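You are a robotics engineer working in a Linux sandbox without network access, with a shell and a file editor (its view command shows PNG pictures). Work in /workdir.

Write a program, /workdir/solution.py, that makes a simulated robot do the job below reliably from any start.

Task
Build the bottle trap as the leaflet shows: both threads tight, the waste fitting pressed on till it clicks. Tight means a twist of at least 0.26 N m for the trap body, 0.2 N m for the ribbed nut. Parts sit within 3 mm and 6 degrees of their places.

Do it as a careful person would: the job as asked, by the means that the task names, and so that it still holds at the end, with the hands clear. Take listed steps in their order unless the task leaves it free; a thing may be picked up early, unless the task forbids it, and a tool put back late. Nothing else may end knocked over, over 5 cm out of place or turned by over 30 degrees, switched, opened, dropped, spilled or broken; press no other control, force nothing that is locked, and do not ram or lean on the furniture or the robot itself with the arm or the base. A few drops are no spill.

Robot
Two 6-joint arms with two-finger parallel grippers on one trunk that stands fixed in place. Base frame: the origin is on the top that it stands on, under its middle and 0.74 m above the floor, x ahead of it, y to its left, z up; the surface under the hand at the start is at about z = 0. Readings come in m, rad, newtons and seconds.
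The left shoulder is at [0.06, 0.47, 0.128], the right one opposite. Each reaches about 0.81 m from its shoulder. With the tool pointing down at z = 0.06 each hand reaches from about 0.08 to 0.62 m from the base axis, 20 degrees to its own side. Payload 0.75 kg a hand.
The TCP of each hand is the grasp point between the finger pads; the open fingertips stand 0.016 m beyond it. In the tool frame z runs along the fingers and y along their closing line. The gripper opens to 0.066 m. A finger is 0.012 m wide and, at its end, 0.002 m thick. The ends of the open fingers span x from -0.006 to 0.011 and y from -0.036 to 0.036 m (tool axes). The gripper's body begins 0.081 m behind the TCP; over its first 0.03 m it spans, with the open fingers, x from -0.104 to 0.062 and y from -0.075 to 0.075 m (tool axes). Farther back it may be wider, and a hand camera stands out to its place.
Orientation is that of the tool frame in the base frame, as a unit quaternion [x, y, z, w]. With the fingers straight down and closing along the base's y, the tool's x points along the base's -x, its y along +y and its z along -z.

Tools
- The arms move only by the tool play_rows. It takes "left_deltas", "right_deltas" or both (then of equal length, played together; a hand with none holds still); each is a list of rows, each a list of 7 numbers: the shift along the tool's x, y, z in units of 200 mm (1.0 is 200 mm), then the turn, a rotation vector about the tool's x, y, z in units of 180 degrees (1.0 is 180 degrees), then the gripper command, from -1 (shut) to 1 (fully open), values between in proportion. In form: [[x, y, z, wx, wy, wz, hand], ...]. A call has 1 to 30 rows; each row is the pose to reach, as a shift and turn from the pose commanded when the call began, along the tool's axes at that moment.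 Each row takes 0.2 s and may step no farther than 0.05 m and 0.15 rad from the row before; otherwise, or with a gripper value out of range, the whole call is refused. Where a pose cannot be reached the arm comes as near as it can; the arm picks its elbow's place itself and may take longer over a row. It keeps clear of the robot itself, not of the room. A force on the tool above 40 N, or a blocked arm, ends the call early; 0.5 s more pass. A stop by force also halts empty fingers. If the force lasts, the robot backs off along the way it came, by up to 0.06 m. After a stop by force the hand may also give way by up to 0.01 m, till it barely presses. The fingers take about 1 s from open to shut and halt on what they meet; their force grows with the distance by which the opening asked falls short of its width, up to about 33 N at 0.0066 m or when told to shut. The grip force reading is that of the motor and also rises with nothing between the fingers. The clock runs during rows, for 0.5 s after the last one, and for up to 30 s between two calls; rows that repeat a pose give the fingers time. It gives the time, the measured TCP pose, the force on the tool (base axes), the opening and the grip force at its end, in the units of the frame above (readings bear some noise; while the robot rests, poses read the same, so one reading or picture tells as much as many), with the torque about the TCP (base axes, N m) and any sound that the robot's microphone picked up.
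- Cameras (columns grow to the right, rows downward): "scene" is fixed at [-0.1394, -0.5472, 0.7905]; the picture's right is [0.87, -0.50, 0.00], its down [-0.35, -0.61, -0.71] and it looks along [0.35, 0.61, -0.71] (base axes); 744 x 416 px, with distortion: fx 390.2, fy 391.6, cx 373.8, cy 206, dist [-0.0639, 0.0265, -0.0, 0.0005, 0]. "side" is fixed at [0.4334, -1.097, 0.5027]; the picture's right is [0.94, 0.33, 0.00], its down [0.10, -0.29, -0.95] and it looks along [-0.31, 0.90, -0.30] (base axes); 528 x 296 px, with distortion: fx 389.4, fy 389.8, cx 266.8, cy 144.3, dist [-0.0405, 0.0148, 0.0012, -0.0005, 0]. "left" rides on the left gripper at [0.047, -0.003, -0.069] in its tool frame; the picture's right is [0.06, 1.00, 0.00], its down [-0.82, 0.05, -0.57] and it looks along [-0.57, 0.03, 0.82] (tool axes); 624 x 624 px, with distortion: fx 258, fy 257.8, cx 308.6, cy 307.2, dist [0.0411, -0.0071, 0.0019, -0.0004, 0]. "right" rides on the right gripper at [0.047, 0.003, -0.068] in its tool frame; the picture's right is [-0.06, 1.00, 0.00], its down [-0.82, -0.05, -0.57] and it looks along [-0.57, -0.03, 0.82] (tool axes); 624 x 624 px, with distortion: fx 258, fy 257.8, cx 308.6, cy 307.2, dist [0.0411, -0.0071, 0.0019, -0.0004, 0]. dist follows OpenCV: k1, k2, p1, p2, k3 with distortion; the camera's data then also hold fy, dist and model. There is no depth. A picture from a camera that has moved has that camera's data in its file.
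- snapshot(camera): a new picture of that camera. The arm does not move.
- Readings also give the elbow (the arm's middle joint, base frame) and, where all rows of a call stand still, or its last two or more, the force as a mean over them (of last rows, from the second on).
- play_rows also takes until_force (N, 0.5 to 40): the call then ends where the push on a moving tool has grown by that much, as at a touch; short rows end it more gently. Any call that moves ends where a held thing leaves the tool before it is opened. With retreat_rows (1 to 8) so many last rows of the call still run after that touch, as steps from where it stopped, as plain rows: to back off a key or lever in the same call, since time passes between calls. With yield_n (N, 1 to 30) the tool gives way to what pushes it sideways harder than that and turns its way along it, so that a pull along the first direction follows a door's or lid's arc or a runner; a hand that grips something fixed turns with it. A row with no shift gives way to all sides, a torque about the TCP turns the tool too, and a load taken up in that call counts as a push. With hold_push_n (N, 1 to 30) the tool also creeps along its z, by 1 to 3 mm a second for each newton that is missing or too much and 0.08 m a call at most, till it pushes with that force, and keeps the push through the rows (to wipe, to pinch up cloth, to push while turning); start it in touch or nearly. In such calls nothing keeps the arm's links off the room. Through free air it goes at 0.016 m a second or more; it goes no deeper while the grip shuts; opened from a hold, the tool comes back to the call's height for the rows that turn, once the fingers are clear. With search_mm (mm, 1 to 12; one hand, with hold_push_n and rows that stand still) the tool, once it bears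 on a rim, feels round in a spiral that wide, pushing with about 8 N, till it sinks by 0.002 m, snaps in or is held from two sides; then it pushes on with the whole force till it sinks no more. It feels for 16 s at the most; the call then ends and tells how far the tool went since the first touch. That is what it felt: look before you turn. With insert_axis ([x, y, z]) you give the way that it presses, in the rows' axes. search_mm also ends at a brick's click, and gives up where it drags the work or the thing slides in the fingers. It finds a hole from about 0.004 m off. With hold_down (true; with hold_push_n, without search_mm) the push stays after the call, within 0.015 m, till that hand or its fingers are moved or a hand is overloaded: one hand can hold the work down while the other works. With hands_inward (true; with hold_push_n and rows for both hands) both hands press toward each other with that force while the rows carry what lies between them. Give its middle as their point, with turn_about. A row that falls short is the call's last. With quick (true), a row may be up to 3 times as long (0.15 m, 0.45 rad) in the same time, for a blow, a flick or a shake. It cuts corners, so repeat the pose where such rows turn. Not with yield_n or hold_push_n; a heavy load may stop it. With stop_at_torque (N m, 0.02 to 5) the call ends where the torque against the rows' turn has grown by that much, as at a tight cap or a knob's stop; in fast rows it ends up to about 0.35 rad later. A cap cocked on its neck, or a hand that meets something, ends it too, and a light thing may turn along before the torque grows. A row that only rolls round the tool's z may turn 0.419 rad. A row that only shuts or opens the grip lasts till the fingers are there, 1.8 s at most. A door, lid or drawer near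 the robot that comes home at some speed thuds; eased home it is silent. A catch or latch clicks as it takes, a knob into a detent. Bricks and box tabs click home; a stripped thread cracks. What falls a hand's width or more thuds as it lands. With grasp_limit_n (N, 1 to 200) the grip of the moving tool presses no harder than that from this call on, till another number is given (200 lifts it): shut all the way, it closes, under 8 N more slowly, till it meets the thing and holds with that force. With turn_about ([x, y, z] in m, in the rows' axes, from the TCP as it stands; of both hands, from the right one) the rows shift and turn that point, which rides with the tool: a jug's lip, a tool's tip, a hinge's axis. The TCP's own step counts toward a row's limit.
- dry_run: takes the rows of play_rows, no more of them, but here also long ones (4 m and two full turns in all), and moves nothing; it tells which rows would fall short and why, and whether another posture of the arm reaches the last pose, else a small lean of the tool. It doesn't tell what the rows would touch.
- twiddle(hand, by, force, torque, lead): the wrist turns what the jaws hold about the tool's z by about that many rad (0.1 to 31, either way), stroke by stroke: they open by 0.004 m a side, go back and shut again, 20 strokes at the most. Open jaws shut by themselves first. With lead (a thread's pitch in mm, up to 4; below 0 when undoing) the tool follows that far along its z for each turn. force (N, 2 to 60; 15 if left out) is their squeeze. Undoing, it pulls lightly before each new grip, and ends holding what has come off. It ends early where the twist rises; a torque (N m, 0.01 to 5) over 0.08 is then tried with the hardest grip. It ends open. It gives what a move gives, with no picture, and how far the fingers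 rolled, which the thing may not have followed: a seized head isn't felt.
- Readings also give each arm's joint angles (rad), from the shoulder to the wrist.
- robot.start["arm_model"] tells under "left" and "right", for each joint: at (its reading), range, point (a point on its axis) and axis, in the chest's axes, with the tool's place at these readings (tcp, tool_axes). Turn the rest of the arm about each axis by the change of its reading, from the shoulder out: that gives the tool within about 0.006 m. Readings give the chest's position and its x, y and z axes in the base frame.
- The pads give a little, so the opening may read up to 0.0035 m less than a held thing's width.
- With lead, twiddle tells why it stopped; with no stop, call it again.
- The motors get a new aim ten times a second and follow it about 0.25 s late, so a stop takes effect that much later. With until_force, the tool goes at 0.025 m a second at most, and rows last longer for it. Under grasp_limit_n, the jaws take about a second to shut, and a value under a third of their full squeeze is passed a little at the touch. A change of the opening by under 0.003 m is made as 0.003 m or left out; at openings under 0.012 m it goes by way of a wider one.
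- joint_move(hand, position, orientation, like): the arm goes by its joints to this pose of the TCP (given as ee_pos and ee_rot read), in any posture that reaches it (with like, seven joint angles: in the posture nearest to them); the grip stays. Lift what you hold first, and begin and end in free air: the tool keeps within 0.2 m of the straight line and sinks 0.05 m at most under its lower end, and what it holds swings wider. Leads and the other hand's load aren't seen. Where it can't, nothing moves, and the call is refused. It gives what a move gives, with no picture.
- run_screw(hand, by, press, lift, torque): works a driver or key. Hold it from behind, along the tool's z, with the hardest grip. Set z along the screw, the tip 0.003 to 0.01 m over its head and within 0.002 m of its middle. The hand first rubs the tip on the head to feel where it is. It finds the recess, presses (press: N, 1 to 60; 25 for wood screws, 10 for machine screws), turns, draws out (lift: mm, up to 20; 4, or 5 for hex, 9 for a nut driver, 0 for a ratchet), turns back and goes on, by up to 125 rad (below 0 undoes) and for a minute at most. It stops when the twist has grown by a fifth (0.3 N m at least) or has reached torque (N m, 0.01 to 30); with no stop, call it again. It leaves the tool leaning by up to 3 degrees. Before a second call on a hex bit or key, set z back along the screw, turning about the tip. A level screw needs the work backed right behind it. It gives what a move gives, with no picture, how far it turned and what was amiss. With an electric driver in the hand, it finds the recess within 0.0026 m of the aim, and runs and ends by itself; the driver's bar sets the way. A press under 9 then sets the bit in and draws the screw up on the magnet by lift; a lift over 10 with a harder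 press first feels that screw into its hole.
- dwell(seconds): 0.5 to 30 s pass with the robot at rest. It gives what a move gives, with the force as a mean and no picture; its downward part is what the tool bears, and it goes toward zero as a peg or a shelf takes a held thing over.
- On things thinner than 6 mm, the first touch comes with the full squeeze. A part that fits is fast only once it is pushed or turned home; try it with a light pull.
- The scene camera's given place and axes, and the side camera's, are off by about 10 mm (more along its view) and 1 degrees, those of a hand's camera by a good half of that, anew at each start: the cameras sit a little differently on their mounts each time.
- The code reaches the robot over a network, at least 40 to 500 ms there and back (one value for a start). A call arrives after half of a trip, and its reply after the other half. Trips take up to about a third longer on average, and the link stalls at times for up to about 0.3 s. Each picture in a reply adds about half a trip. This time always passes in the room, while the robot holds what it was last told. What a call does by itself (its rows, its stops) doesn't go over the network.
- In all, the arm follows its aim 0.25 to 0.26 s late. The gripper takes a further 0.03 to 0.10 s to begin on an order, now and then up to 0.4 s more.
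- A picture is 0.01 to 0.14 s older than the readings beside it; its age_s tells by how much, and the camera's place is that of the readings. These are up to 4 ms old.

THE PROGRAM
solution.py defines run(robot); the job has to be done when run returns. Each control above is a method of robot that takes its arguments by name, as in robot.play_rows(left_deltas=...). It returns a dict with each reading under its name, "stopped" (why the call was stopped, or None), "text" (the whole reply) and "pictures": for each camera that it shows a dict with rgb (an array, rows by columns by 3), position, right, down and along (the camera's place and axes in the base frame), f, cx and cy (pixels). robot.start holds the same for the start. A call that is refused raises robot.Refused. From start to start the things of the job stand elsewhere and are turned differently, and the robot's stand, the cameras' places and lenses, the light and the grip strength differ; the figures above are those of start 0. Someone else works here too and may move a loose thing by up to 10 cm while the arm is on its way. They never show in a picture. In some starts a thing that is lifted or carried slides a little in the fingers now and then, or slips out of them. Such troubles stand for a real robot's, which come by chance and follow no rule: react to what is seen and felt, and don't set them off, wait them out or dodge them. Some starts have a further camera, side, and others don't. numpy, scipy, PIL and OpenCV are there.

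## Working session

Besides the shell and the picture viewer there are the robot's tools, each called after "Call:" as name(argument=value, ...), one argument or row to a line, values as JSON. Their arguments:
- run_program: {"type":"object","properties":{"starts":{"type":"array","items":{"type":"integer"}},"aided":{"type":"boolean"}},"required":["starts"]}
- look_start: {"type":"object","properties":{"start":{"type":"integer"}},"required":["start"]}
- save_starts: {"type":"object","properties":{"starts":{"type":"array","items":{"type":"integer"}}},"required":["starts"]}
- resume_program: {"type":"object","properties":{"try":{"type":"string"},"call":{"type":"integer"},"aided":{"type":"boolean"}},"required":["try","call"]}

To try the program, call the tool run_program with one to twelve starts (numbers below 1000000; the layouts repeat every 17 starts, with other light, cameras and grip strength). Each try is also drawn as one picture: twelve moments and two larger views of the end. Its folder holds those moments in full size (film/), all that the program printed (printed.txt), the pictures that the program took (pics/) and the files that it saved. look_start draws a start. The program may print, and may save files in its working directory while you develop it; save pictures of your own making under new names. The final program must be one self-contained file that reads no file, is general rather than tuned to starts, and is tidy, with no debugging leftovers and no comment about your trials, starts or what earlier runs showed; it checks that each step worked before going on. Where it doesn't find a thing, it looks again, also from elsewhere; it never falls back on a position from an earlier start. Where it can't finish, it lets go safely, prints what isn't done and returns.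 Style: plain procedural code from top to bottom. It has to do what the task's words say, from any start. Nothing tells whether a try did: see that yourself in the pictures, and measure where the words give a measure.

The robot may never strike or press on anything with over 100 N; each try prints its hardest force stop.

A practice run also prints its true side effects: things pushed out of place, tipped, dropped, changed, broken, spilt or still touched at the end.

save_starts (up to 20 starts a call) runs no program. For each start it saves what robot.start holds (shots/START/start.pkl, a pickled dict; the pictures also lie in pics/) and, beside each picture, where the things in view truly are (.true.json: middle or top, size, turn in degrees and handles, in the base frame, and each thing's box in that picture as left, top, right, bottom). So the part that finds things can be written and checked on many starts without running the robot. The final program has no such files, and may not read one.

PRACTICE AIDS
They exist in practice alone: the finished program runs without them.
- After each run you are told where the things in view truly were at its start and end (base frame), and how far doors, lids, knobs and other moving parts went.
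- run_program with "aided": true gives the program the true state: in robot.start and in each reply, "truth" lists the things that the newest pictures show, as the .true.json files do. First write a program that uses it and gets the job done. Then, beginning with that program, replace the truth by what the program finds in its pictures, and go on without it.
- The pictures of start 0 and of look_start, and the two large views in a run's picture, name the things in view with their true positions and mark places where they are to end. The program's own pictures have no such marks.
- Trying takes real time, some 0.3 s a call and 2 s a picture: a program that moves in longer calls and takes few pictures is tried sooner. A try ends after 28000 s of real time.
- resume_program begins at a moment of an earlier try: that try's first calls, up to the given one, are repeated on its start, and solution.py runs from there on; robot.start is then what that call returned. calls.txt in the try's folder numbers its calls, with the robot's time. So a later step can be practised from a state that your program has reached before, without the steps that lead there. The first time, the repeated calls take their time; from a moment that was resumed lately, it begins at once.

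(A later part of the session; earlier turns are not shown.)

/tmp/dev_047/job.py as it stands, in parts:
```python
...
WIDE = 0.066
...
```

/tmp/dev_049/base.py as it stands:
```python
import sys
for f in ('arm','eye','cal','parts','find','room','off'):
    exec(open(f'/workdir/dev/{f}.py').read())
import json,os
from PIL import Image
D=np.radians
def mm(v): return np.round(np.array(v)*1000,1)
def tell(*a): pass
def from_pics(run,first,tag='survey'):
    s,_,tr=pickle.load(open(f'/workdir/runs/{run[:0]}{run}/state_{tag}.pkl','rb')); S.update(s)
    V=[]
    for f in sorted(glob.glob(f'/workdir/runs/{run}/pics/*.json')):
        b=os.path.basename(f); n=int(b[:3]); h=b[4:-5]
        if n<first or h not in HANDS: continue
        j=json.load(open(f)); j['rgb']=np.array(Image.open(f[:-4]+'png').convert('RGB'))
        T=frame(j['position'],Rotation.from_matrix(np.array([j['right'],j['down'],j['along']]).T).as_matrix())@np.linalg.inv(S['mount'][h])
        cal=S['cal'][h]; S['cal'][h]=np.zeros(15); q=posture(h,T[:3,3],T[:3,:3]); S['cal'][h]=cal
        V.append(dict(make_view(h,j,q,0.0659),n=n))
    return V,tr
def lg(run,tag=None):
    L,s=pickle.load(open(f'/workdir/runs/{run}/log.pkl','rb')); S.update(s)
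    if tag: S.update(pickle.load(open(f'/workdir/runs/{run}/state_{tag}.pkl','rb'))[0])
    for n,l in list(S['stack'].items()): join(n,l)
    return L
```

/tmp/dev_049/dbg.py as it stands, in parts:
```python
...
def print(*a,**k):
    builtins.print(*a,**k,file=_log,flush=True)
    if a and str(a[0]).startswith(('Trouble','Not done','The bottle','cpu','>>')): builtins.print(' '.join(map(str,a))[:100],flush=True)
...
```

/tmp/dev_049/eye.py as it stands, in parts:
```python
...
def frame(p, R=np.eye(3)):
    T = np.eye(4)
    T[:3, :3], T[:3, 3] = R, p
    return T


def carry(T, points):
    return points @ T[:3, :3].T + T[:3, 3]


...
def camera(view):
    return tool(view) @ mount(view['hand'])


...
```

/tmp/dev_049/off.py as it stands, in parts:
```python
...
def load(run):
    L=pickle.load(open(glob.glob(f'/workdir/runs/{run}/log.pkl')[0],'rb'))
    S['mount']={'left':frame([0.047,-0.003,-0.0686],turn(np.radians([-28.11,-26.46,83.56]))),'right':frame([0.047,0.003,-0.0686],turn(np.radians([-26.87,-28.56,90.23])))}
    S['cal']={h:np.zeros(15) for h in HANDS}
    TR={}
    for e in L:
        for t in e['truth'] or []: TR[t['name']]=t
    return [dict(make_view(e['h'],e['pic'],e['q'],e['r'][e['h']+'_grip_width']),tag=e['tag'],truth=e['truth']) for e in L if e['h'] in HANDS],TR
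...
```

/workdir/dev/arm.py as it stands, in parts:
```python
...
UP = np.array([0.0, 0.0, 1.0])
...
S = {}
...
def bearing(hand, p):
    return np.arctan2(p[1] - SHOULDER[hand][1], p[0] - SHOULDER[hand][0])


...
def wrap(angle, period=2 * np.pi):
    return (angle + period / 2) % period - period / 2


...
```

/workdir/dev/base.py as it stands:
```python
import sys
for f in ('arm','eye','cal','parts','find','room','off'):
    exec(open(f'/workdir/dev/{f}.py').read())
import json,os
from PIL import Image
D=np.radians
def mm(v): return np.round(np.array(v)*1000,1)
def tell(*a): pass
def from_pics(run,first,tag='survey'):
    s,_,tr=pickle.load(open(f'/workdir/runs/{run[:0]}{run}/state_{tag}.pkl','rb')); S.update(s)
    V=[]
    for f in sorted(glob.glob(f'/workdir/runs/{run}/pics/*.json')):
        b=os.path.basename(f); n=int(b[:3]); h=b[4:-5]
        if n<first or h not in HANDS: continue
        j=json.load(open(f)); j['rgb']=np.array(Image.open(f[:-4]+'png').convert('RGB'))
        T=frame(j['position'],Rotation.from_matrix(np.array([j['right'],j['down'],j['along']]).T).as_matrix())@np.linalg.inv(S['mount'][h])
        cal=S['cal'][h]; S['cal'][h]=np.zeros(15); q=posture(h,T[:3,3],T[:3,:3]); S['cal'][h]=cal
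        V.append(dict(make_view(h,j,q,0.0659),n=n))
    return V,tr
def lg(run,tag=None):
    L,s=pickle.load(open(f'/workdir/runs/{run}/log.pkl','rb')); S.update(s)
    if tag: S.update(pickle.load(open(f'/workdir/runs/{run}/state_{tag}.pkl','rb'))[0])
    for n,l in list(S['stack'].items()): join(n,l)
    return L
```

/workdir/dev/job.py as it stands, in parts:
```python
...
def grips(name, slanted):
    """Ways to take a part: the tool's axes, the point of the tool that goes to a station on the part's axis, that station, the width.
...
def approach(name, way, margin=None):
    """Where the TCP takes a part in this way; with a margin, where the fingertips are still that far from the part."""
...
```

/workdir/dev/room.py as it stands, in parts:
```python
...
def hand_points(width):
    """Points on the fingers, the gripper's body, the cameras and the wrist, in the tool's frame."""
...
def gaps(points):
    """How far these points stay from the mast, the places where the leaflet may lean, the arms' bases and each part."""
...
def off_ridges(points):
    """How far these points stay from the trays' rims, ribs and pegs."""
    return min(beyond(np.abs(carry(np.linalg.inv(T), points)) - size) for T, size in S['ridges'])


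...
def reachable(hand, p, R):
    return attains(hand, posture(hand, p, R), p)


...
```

View /tmp/m1.png

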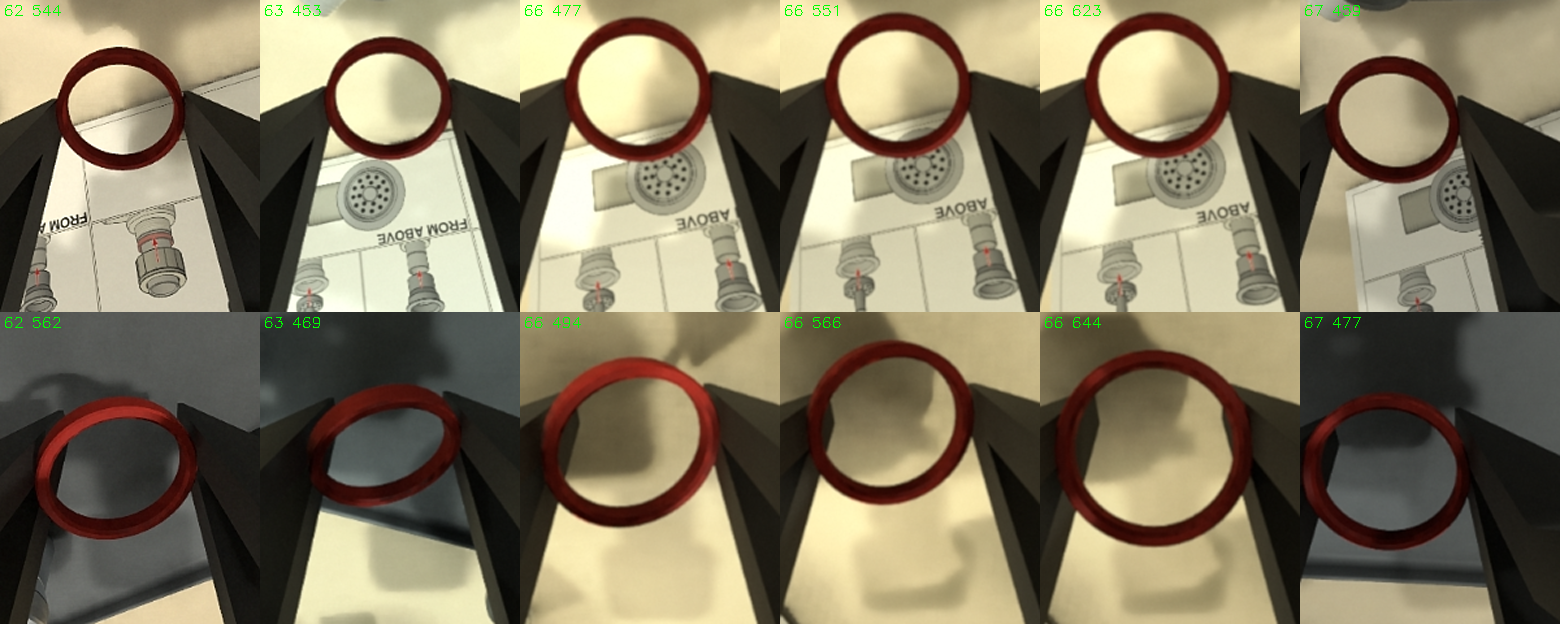

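```bash
cd /workdir; sed -n '/CHECKPOINT 4/,$p' runs/051_start68/log.txt | sed -n '14,34p' | cut -c1-170; sed -n 452,490p runs/051_start68/calls.txt | tr '\n' ';'; echo; echo == 76; sed -n '/CHECKPOINT 3/,$p' runs/051_start76/log.txt | head -24| cut -c1-170; echo == 70; grep -B8 -A6 "^   ! " runs/051_start70/log.txt | cut -c1-170; echo == 71; grep -B8 -A8 "does not get" runs/051_start71/log.txt | cut -c1-170; echo == 64;  sed -n '/CHECKPOINT 0/,/CHECKPOINT 2/p' runs/051_start64/log.txt | cut -c1-150
```

```text
   TRUTH cup [0.164, -0.001, 0.024] yaw 86.0 tilt 0 [0.0, 0.048] 
   TRUTH tube [0.164, -0.002, 0.111] yaw -19.0 tilt 0 [0.048, 0.173] 
   entered -0.0 42.7
   ! 454 play_rows heard: thud stopped in row 7 (right hand): the held thing left the tool; the commanded pose is now the measured one
Trouble: the right arm was stopped: stopped in row 7 (right hand): the held thing left the tool; the commanded pose is now the measured one
      at <lambda> > drop_in > bring > insert > line > follow > play call 454
   place washer [ 125. -180.    4.] -40 cost -10.2
   ! 460 play_rows stopped in row 6 (right hand): the held thing left the tool; the commanded pose is now the measured one
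Trouble: the right arm was stopped: stopped in row 6 (right hand): the held thing left the tool; the commanded pose is now the measured one
      at back_off > set_down > travel > swing > follow > play call 460
   place washer [ 125. -180.    4.] -40 cost -10.2
   squeeze 1.0   held washer [ 3.4  0.  19. ] tilt [ 5.9 -0. ] moved [2.6 0.  0. ] w 0.0 0.0
   grip right washer yaw -27 z [ 0.  0. -1.] pitch 0 cost 10.0 None
   side [157.6  -1.8  -3.3] moved [-6.  -1.1 -3. ] tilt [0. 0.] 0.15 room 15.0
Trouble: the stack is not where it was
      at <lambda> > drop_in > bring > steady > need call 488
  sought stack [134.5  35.7  28.7] 0.08 0.73 5
Trouble: list index out of range
      at <lambda> > drop_in > recover > seek > tell > TT call 516
Trouble: 'stack'
      at <lambda> > drop_in > recover > on_stack call 516
452 797.7 s snapshot;453 800.1 s play_rows;454 802.7 s play_rows;455 803.7 s joint_move;456 805.8 s play_rows;457 807.7 s dry_run;458 808.3 s dry_run;459 809.6 s play_rows;460 812.1 s play_rows;461 814.5 s joint_move;462 814.7 s dry_run;463 815.0 s dry_run;464 817.5 s play_rows;465 819.2 s dwell;466 819.4 s snapshot;467 821.7 s play_rows;468 823.6 s play_rows;469 825.8 s play_rows;470 827.7 s play_rows;471 830.2 s play_rows;472 830.4 s dry_run;473 834.7 s play_rows;474 836.8 s play_rows;475 837.7 s joint_move;476 840.0 s play_rows;477 841.9 s play_rows;478 847.9 s play_rows;479 848.1 s dry_run;480 851.5 s play_rows;481 852.1 s dry_run;482 852.3 s dry_run;483 852.6 s dry_run;484 855.9 s play_rows;485 861.8 s play_rows;486 864.3 s play_rows;487 866.0 s dwell;488 866.2 s snapshot;489 868.5 s play_rows;490 874.5 s play_rows;
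== 76
CHECKPOINT 3 call 392 sim 708 14:49:41
   grip right tube yaw -4 z [ 0.  0. -1.] pitch 0 cost 0.2 None
   grip right tube yaw -4 z [ 0.  0. -1.] pitch 0 cost 0.2 None
   sight tube [ 223.3 -240.9    3.8] moved [-0.1  0.2 -0.2] tilt [0. 0.] 0.63
   sight tube [ 223.1 -241.1    3.7] moved [-0.2 -0.3 -0.2] tilt [0. 0.] 0.64
#414 742s shut right p [ 223.  -240.8   99.7] z [ 1.4 -1.7] q5 0.21 F [-0.8, 0.5, 0.2] T [-0.16, 0.01, 0.0] w 0.0302 g 29.4
   held tube [-30.9   4.2  96.6] tilt [20.2 -1.7] moved [-30.1   0.6   0.8] w 0.03 0.41
   held tube [-33.9   5.  100.2] tilt [20.9 -1.7] moved [-3.   0.8  3.7] w 0.03 0.43
   sight stack [160.1   0.6   0. ] moved [-6.3 -0.9 -0. ] tilt [0. 0.] 0.27
Trouble: the stack is not where it was
      at <lambda> > drop_in > bring > insert > offer > sight > need call 423
   place tube [ 185. -220.    4.] 0 cost -23.3
   held tube [-34.3   4.3 104.5] tilt [20.9 -1.3] moved [-0.5 -0.7  4.3] w 0.03 0.46
  sought stack [ 98.2 -66.8  -0. ] 1.0 0.61 5
Trouble: list index out of range
      at <lambda> > drop_in > recover > seek > tell > TT call 458
Trouble: 'stack'
      at <lambda> > drop_in > recover > on_stack call 458
Trouble: 'stack'
      at <lambda> > drop_in > recover > on_stack call 458
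Trouble: 'stack'
      at <lambda> > drop_in > recover > on_stack call 458
Trouble: 'stack'
      at <lambda> > drop_in > recover > on_stack call 458
== 70
   gauge washer [161.3   1.7 119.5] moved [-0.2 -0.  -0.6] 0.69 True
   TRUTH washer [0.154, 0.003, 0.124] yaw 108.0 tilt 0 [0.121, 0.127] 
   TRUTH cup [0.154, 0.003, 0.024] yaw -44.0 tilt 0 [0.0, 0.048] 
CHECKPOINT 5 call 515 sim 930 14:53:50
   grip right nut yaw -3 z [ 0.  0. -1.] pitch 0 cost 24.4 None
   grip right nut yaw -3 z [ 0.  0. -1.] pitch 0 cost 24.4 None
   sight nut [  52.9 -305.3    4. ] moved [ 0.5 -0.   0.1] tilt [0. 0.] 0.78
   sight nut [  52.9 -305.3    4.1] moved [ 0.  -0.   0.1] tilt [0. 0.] 0.74
   ! 528 play_rows stopped in row 10 (right hand): the force on the tool passed its limit at 43 N (the readings are from after the stop); the commanded pose is now the me
Trouble: the right arm was stopped: stopped in row 10 (right hand): the force on the tool passed its limit at 43 N (the readings are from after the stop); the commanded p
      at screw_on_nut > bring > grasp > line > follow > play call 528
   grip right nut yaw -32 z [ 0.  0. -1.] pitch 0 cost 23.9 None
   side [161.    2.8  -1.1] moved [-0.9  1.  -0.5] tilt [ 0.1 -0.2] 0.85 room 15.0
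   side miss [-0.3 -0.3 -0.5]
#551 995s steady left p [161.5   2.   83.5] z [ 12. -56.] q5 -0.03 F [-1.1, 0.8, -1.1] T [-0.36, 0.0, 0.09] w 0.0533 g 33.1
--
   TRUTH cup [0.153, 0.002, 0.024] yaw -45.0 tilt 0 [0.0, 0.048] 
   TRUTH tube [0.153, 0.002, 0.111] yaw -4.0 tilt 0 [0.048, 0.173] 
   entered 0.2 11.9
   rests -0.2
#697 1243s  right p [161.5   1.9 198.9] z [-0.3  2.3] q5 1.53 F [6.1, 24.1, 8.0] T [-0.38, 0.21, 0.02] w 0.0542 g 32.8
   sight stack [160.3   1.1  -0.9] moved [ 0.1  0.3 -0. ] tilt [0.1 0.3] 0.62
   gauge fitting [160.6   2.  152.5] moved [ 0.   0.1 -0.1] 0.75 False
#711 1268s push 5 right p [161.    6.5 214. ] z [ 0.3 -1. ] q5 -0.02 F [1.5, 10.1, 15.2] T [-0.42, 0.05, -0.01] w 0.047 g 0.1
   ! 712 play_rows heard: snap
#712 1270s push 9 right p [161.    6.3 212.9] z [ 0.2 -1.1] q5 -0.02 F [0.3, 1.9, 14.6] T [-0.37, -0.06, -0.07] w 0.047 g 0.1
   sight stack [160.5  -0.1  -1.3] moved [ 0.2 -1.3 -0.4] tilt [0.  0.5] 0.61
   gauge fitting [160.5   1.3 151.4] moved [-0.   0.2 -0.8] 0.76 False
   TRUTH fitting [0.153, 0.003, 0.174] yaw -125.0 tilt 0 [0.151, 0.197] 
   TRUTH cup [0.153, 0.002, 0.024] yaw -45.0 tilt 0 [0.0, 0.048] 
CHECKPOINT 7 call 723 sim 1284 15:05:57
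== 71
   grip left tube yaw 0 z [ 0.  0. -1.] pitch 0 cost 0.0 None
   grip left tube yaw 0 z [ 0.  0. -1.] pitch 0 cost 0.0 None
   sight tube [167.2 172.3   4.2] moved [-0.2  0.  -0. ] tilt [0. 0.] 0.74
   sight tube [167.6 172.    4.3] moved [ 0.4 -0.3  0.1] tilt [0. 0.] 0.77
#424 749s shut left p [168.  172.5  99.9] z [-0.2 -0.1] q5 0.1 F [0.8, -6.1, 1.1] T [0.4, 0.05, -0.02] w 0.0308 g 32.8
   held tube [-0.9  0.3 95.2] tilt [ 0.2 -0.1] moved [-0.7  0.1 -0.2] w 0.0308 0.65
   held tube [-0.3 -0.2 95.2] tilt [-0.1  0.1] moved [ 0.6 -0.5  0.1] w 0.0308 0.77
   sight stack [164.    0.2   0.4] moved [-0.2  0.3 -0.1] tilt [0. 0.] 0.62
Trouble: the left hand does not get to its place
      at <lambda> > drop_in > bring > insert > offer > settle call 449
   place tube [205. 220.   4.] 0 cost -23.8
   held tube [-0.1 -0.2 95.3] tilt [-0.2  0.1] moved [0.2 0.  0. ] w 0.0308 0.73
   grip left tube yaw 0 z [ 0.  0. -1.] pitch 0 cost 0.0 None
   grip left tube yaw 0 z [ 0.  0. -1.] pitch 0 cost 0.0 None
   sight tube [204.  220.7   4. ] moved [ 0.2  0.1 -0. ] tilt [0. 0.] 0.76
   sight tube [203.9 220.7   4.1] moved [-0.   0.1  0.1] tilt [0. 0.] 0.74
#480 844s shut left p [204.5 220.4  99.4] z [-0.  -0.1] q5 0.1 F [-0.6, 1.5, 0.2] T [-0.11, 0.01, -0.02] w 0.0308 g 33.2
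== 64
CHECKPOINT 0 call 137 sim 258 14:40:48
   grip left cup yaw 3 z [ 0.  0. -1.] pitch 0 cost 0.1 None
   sight cup [199.6  16.8   0.9] moved [0.  0.1 0.2] tilt [0. 0.] 0.66
   sight cup [199.6  17.    1. ] moved [-0.1  0.2  0.2] tilt [0. 0.] 0.65
#150 282s shut left p [199.3  16.6  36.8] z [ 0.7 -0.4] q5 -0.04 F [0.5, -3.7, 0.0] T [0.35, 0.05, -0.02] w 0.0549 g 33.0
   held cup [ 0.5 -0.5 35.7] tilt [-0.8  1. ] moved [-0.  -0.2  0.1] w 0.0549 0.65
   place cup [165.   0.   0.] 0 cost -25.0
   held cup [ 0.5 -0.5 35.7] tilt [-0.8  1. ] moved [ 0.  0. -0.] w 0.0549 0.67
CHECKPOINT 1 call 166 sim 309 14:41:34
   grip right ring yaw -92 z [ 0.  0. -1.] pitch 0 cost 24.1 None
   grip right ring yaw -92 z [ 0.  0. -1.] pitch 0 cost 24.1 None
   sight ring [ 290.9 -260.2   12.2] moved [-0.2  0.6 -0.3] tilt [0. 0.] 0.78
   doubt tube 0.15
   doubt body 0.33
Trouble: something beside the ring has been moved
      at <lambda> > drop_in > bring > grasp > need call 178
  sought tube [ 269.1 -195.6    3.2] 1.0 0.78 6
   TRUTH tube [0.258, -0.195, 0.067] yaw 89.0 tilt 0 [0.004, 0.129] 
   grip right ring yaw -92 z [ 0.  0. -1.] pitch 0 cost 35.1 None
   grip right ring yaw -92 z [ 0.  0. -1.] pitch 0 cost 35.1 None
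   sight ring [ 290.9 -260.1   12.1] moved [ 0.1  0.1 -0.2] tilt [0. 0.] 0.8
   doubt body 0.34
   doubt tube 0.19
Trouble: something beside the ring has been moved
      at <lambda> > drop_in > bring > grasp > need call 216
  sought tube [ 268.9 -195.4    3.7] 1.0 0.76 6
   TRUTH tube [0.258, -0.195, 0.067] yaw 89.0 tilt 0 [0.004, 0.129] 
   grip right ring yaw -132 z [ 0.  0. -1.] pitch 0 cost 44.9 None
   grip right ring yaw -132 z [ 0.  0. -1.] pitch 0 cost 44.9 None
   sight ring [ 290.7 -260.3   11.9] moved [-0.2 -0.2 -0.2] tilt [0. 0.] 0.76
   doubt body 0.4
   sight ring [ 290.8 -260.4   11.9] moved [ 0.1 -0.1  0. ] tilt [0. 0.] 0.75
#260 447s shut right p [ 317.1 -264.4   28.4] z [ 0.1 -0.1] q5 2.24 F [-0.2, -0.2, 6.4] T [-0.02, -0.1, 0.08] w 0.0034 g 33.8
   squeeze 1.0   held ring [  3.6 -26.8  16.8] tilt [-0.   0.1] moved [-0.3  0.  -0.1] w 0.0034 0.73
   squeeze 1.0   held ring [  3.6 -26.8  16.7] tilt [-0.   0.1] moved [-0.   0.  -0.1] w 0.0034 0.71
   sight stack [163.7   0.6   0.7] moved [-0.3 -1.4  0.7] tilt [0. 0.] 0.71
   TRUTH ring [0.154, 0.002, 0.054] yaw -106.0 tilt 1 [0.051, 0.056] 
   TRUTH cup [0.155, 0.002, 0.024] yaw 100.0 tilt 0 [0.0, 0.048] 
   TRUTH tube [0.258, -0.195, 0.067] yaw 89.0 tilt 0 [0.004, 0.129] 
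   entered 0.4 0.4
   rests 0.4
#278 477s  right p [138.1   9.4  64.6] z [ 0.3 -0.3] q5 0.06 F [0.0, -1.1, -1.5] T [-0.23, 0.1, 0.03] w 0.0034 g 32.9
   sight stack [162.5   0.6   0.6] moved [-1.2 -0.  -0.1] tilt [0. 0.] 0.56
   gauge ring [162.5   0.5  36.7] moved [-0.  -0.1  0.1] 0.76 True
   TRUTH ring [0.154, 0.001, 0.038] yaw -107.0 tilt 0 [0.036, 0.04] 
   TRUTH cup [0.155, 0.002, 0.024] yaw 100.0 tilt 0 [0.0, 0.048] 
CHECKPOINT 2 call 289 sim 491 14:44:00
```

View /workdir/runs/051_start68/film.png

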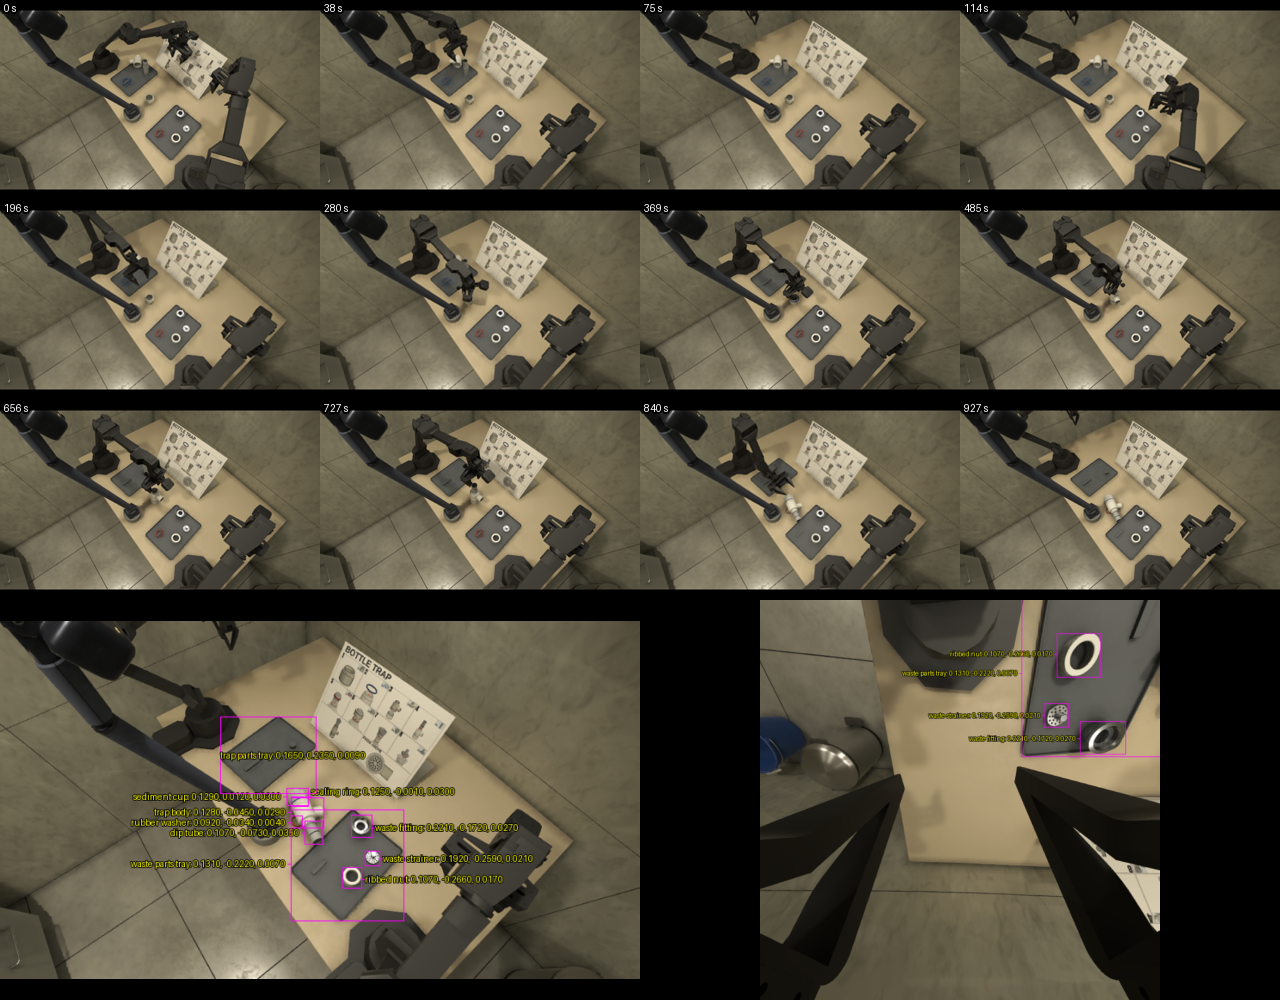

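```bash
cd /workdir; cat > /tmp/m2.py <<'E'
import pickle,numpy as np,cv2,sys
from PIL import Image
ims=[]
for a in sys.argv[1:]:
    run,n=a.split(':'); n=int(n)
    L,s=pickle.load(open(f'/workdir/runs/{run}/log.pkl','rb'))
    v=[v for v in L if v['n']<=n][-1]
    im=cv2.resize(np.ascontiguousarray(v['rgb']),(468,468),interpolation=cv2.INTER_AREA); cv2.putText(im,f"{run[-2:]} {v['n']}",(3,15),0,0.5,(0,255,0)); ims.append(im)
while len(ims)%3: ims.append(ims[0]*0)
Image.fromarray(np.vstack([np.hstack(ims[i:i+3]) for i in range(0,len(ims),3)])).save('/tmp/m1.png')
E
python3 /tmp/m2.py 051_start70:528 051_start64:178 051_start76:409 051_start76:418 051_start76:423 051_start65:228; sed -n 430,450p runs/051_start71/calls.txt | tr '\n' ';'; sed -n '/CHECKPOINT 1/,$p' runs/051_start65/log.txt | head -20 | cut -c1-150
```

```text
430 759.6 s play_rows;431 760.9 s play_rows;432 762.6 s dwell;433 762.9 s snapshot;434 764.9 s play_rows;435 766.7 s play_rows;436 768.5 s play_rows;437 770.5 s play_rows;438 772.3 s play_rows;439 774.1 s play_rows;440 775.8 s play_rows;441 777.6 s play_rows;442 779.4 s play_rows;443 781.1 s play_rows;444 782.9 s play_rows;445 784.7 s play_rows;446 786.5 s play_rows;447 788.2 s play_rows;448 790.0 s play_rows;449 791.8 s play_rows;450 793.2 s play_rows;CHECKPOINT 1 call 164 sim 327 14:41:53
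   grip left ring yaw -48 z [ 0.  0. -1.] pitch 0 cost 1.7 None
   grip left ring yaw -48 z [ 0.  0. -1.] pitch 0 cost 1.7 None
   sight ring [ 53.2 206.9  12.4] moved [ 0.3 -0.1 -0.1] tilt [0. 0.] 0.76
   sight ring [ 53.1 206.7  12.1] moved [-0.1 -0.1 -0.2] tilt [0. 0.] 0.74
#190 366s shut left p [ 67.7 182.9  29.1] z [-0.4  0.5] q5 0.87 F [-1.6, -1.6, 0.6] T [0.04, -0.1, -0.05] w 0.0018 g 33.5
   squeeze 1.0   held ring [  3.8 -26.6  17.4] tilt [ 0.1 -0.6] moved [-0.1  0.   0.3] w 0.0018 0.65
   ! 197 play_rows stopped in row 7 (left hand): the held thing left the tool; the commanded pose is now the measured one
Trouble: the left arm was stopped: stopped in row 7 (left hand): the held thing left the tool; the commanded pose is now the measured one
      at <lambda> > drop_in > bring > insert > offer > travel > swing > follow > play call 197
   squeeze 0.94   held ring [  6.6 -26.6  17.4] tilt [ 0.1 -0.6] moved [2.8 0.  0.1] w 0.0 0.0
  sought ring [165.9 -23.3  27.7] 0.22 0.74 5
   TRUTH ring [0.165, -0.022, 0.028] yaw 7.0 tilt 77 [-0.002, 0.058] 
Trouble: the right hand cannot get at the ring
      at <lambda> > drop_in > bring > make_ready > shift > grasp > need call 228
Trouble: the right hand cannot get at the ring
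      at <lambda> > drop_in > bring > make_ready > shift > grasp > need call 228
Trouble: the right hand cannot get at the ring
      at <lambda> > drop_in > bring > make_ready > shift > grasp > need call 228
Trouble: the right hand cannot get at the ring
```

View /tmp/m1.png

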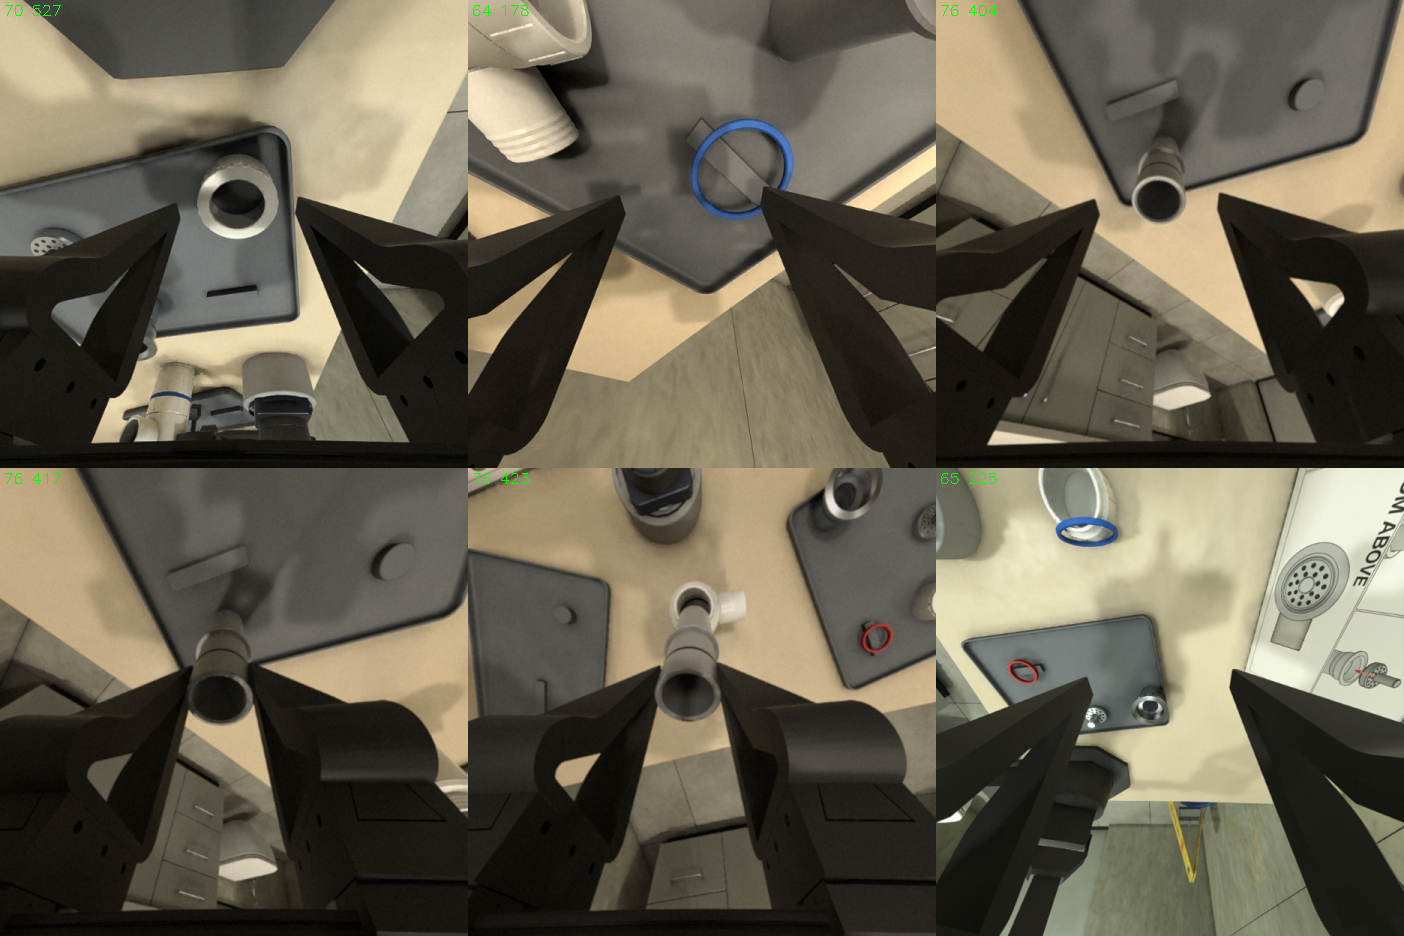

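```bash
cd /workdir; cat > /tmp/t4.py <<'E'
exec(open('/workdir/dev/base.py').read()); exec(open('/workdir/dev/job.py').read())
L=lg('051_start70','5'); T=S['things']['nut']; print(mm(T[:3,3]))
for way in grips('nut',False):
    R=way[0]; yaw=round(np.degrees(wrap(np.arctan2(-R[1,0],-R[0,0])-bearing('right',T[:3,3]))))
    place=frame(approach('nut',way),R); pts=carry(place,hand_points(WIDE)); g=gaps(np.vstack([pts,pts+0.04*UP]))
    if (yaw+3)%20<3 or abs(yaw+32)<3: print(yaw,{k:round(v*1000) for k,v in g.items() if v<0.03},'ridge',mm(off_ridges(pts)),reachable('right',place[:3,3],R))
v=[v for v in L if v['n']==527][0]
# base outline: back-project the plinth's corners
for px,z in (((152,105),0.02),((380,88),0.02),((152,105),0.0),((380,88),0.0)):
    f,fy,cx,cy,_=v['lens']; C=camera(v); d=C[:3,:3]@np.array([(px[0]-cx)/f,(px[1]-cy)/fy,1]); p=C[:3,3]+d*(z-C[2,3])/d[2]; print(mm(p),np.hypot(p[0]-.06,p[1]+.47))
E
python3 /tmp/t4.py; grep -n "528" runs/051_start70/calls.txt; grep -i "force stop" runs/051_start70/printed.txt | head
```

```text
[  52.4 -305.3    3.9]
-83 {'bases': -1, 'nut': 8} ridge -1.7 True
-63 {'bases': -8, 'nut': 8} ridge -2.8 True
-43 {'bases': 4, 'nut': 8} ridge -2.0 True
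-33 {'bases': 12, 'nut': 8} ridge -2.7 True
-23 {'bases': 8, 'nut': 8} ridge -2.4 True
-3 {'bases': 11, 'nut': 8} ridge -2.7 True
17 {'bases': 8, 'nut': 8} ridge -2.9 True
37 {'bases': 9, 'nut': 8} ridge -1.4 True
57 {'bases': -6, 'nut': 8} ridge -2.1 True
77 {'bases': -4, 'nut': 8} ridge -2.8 True
97 {'bases': -1, 'nut': 8} ridge -1.7 True
117 {'bases': -8, 'nut': 8} ridge -2.8 True
137 {'bases': -1, 'nut': 8} ridge 2.5 True
157 {'bases': -28, 'nut': 8} ridge -1.5 True
177 {'bases': -29, 'nut': 8} ridge -2.8 False
-163 {'bases': -31, 'nut': 8} ridge -2.6 True
-143 {'bases': -9, 'nut': 8} ridge -2.3 True
-123 {'bases': -6, 'nut': 8} ridge 0.8 True
-103 {'bases': -4, 'nut': 8} ridge -2.7 True
[ 108.5 -370.7   20. ] 0.11047334914215791
[  28.4 -370.7   20. ] 0.10424817467585777
[ 118.2 -372.4    0. ] 0.11358510870799841
[  24.2 -372.4    0. ] 0.10398225997631767
528:528 946.8 s play_rows
```

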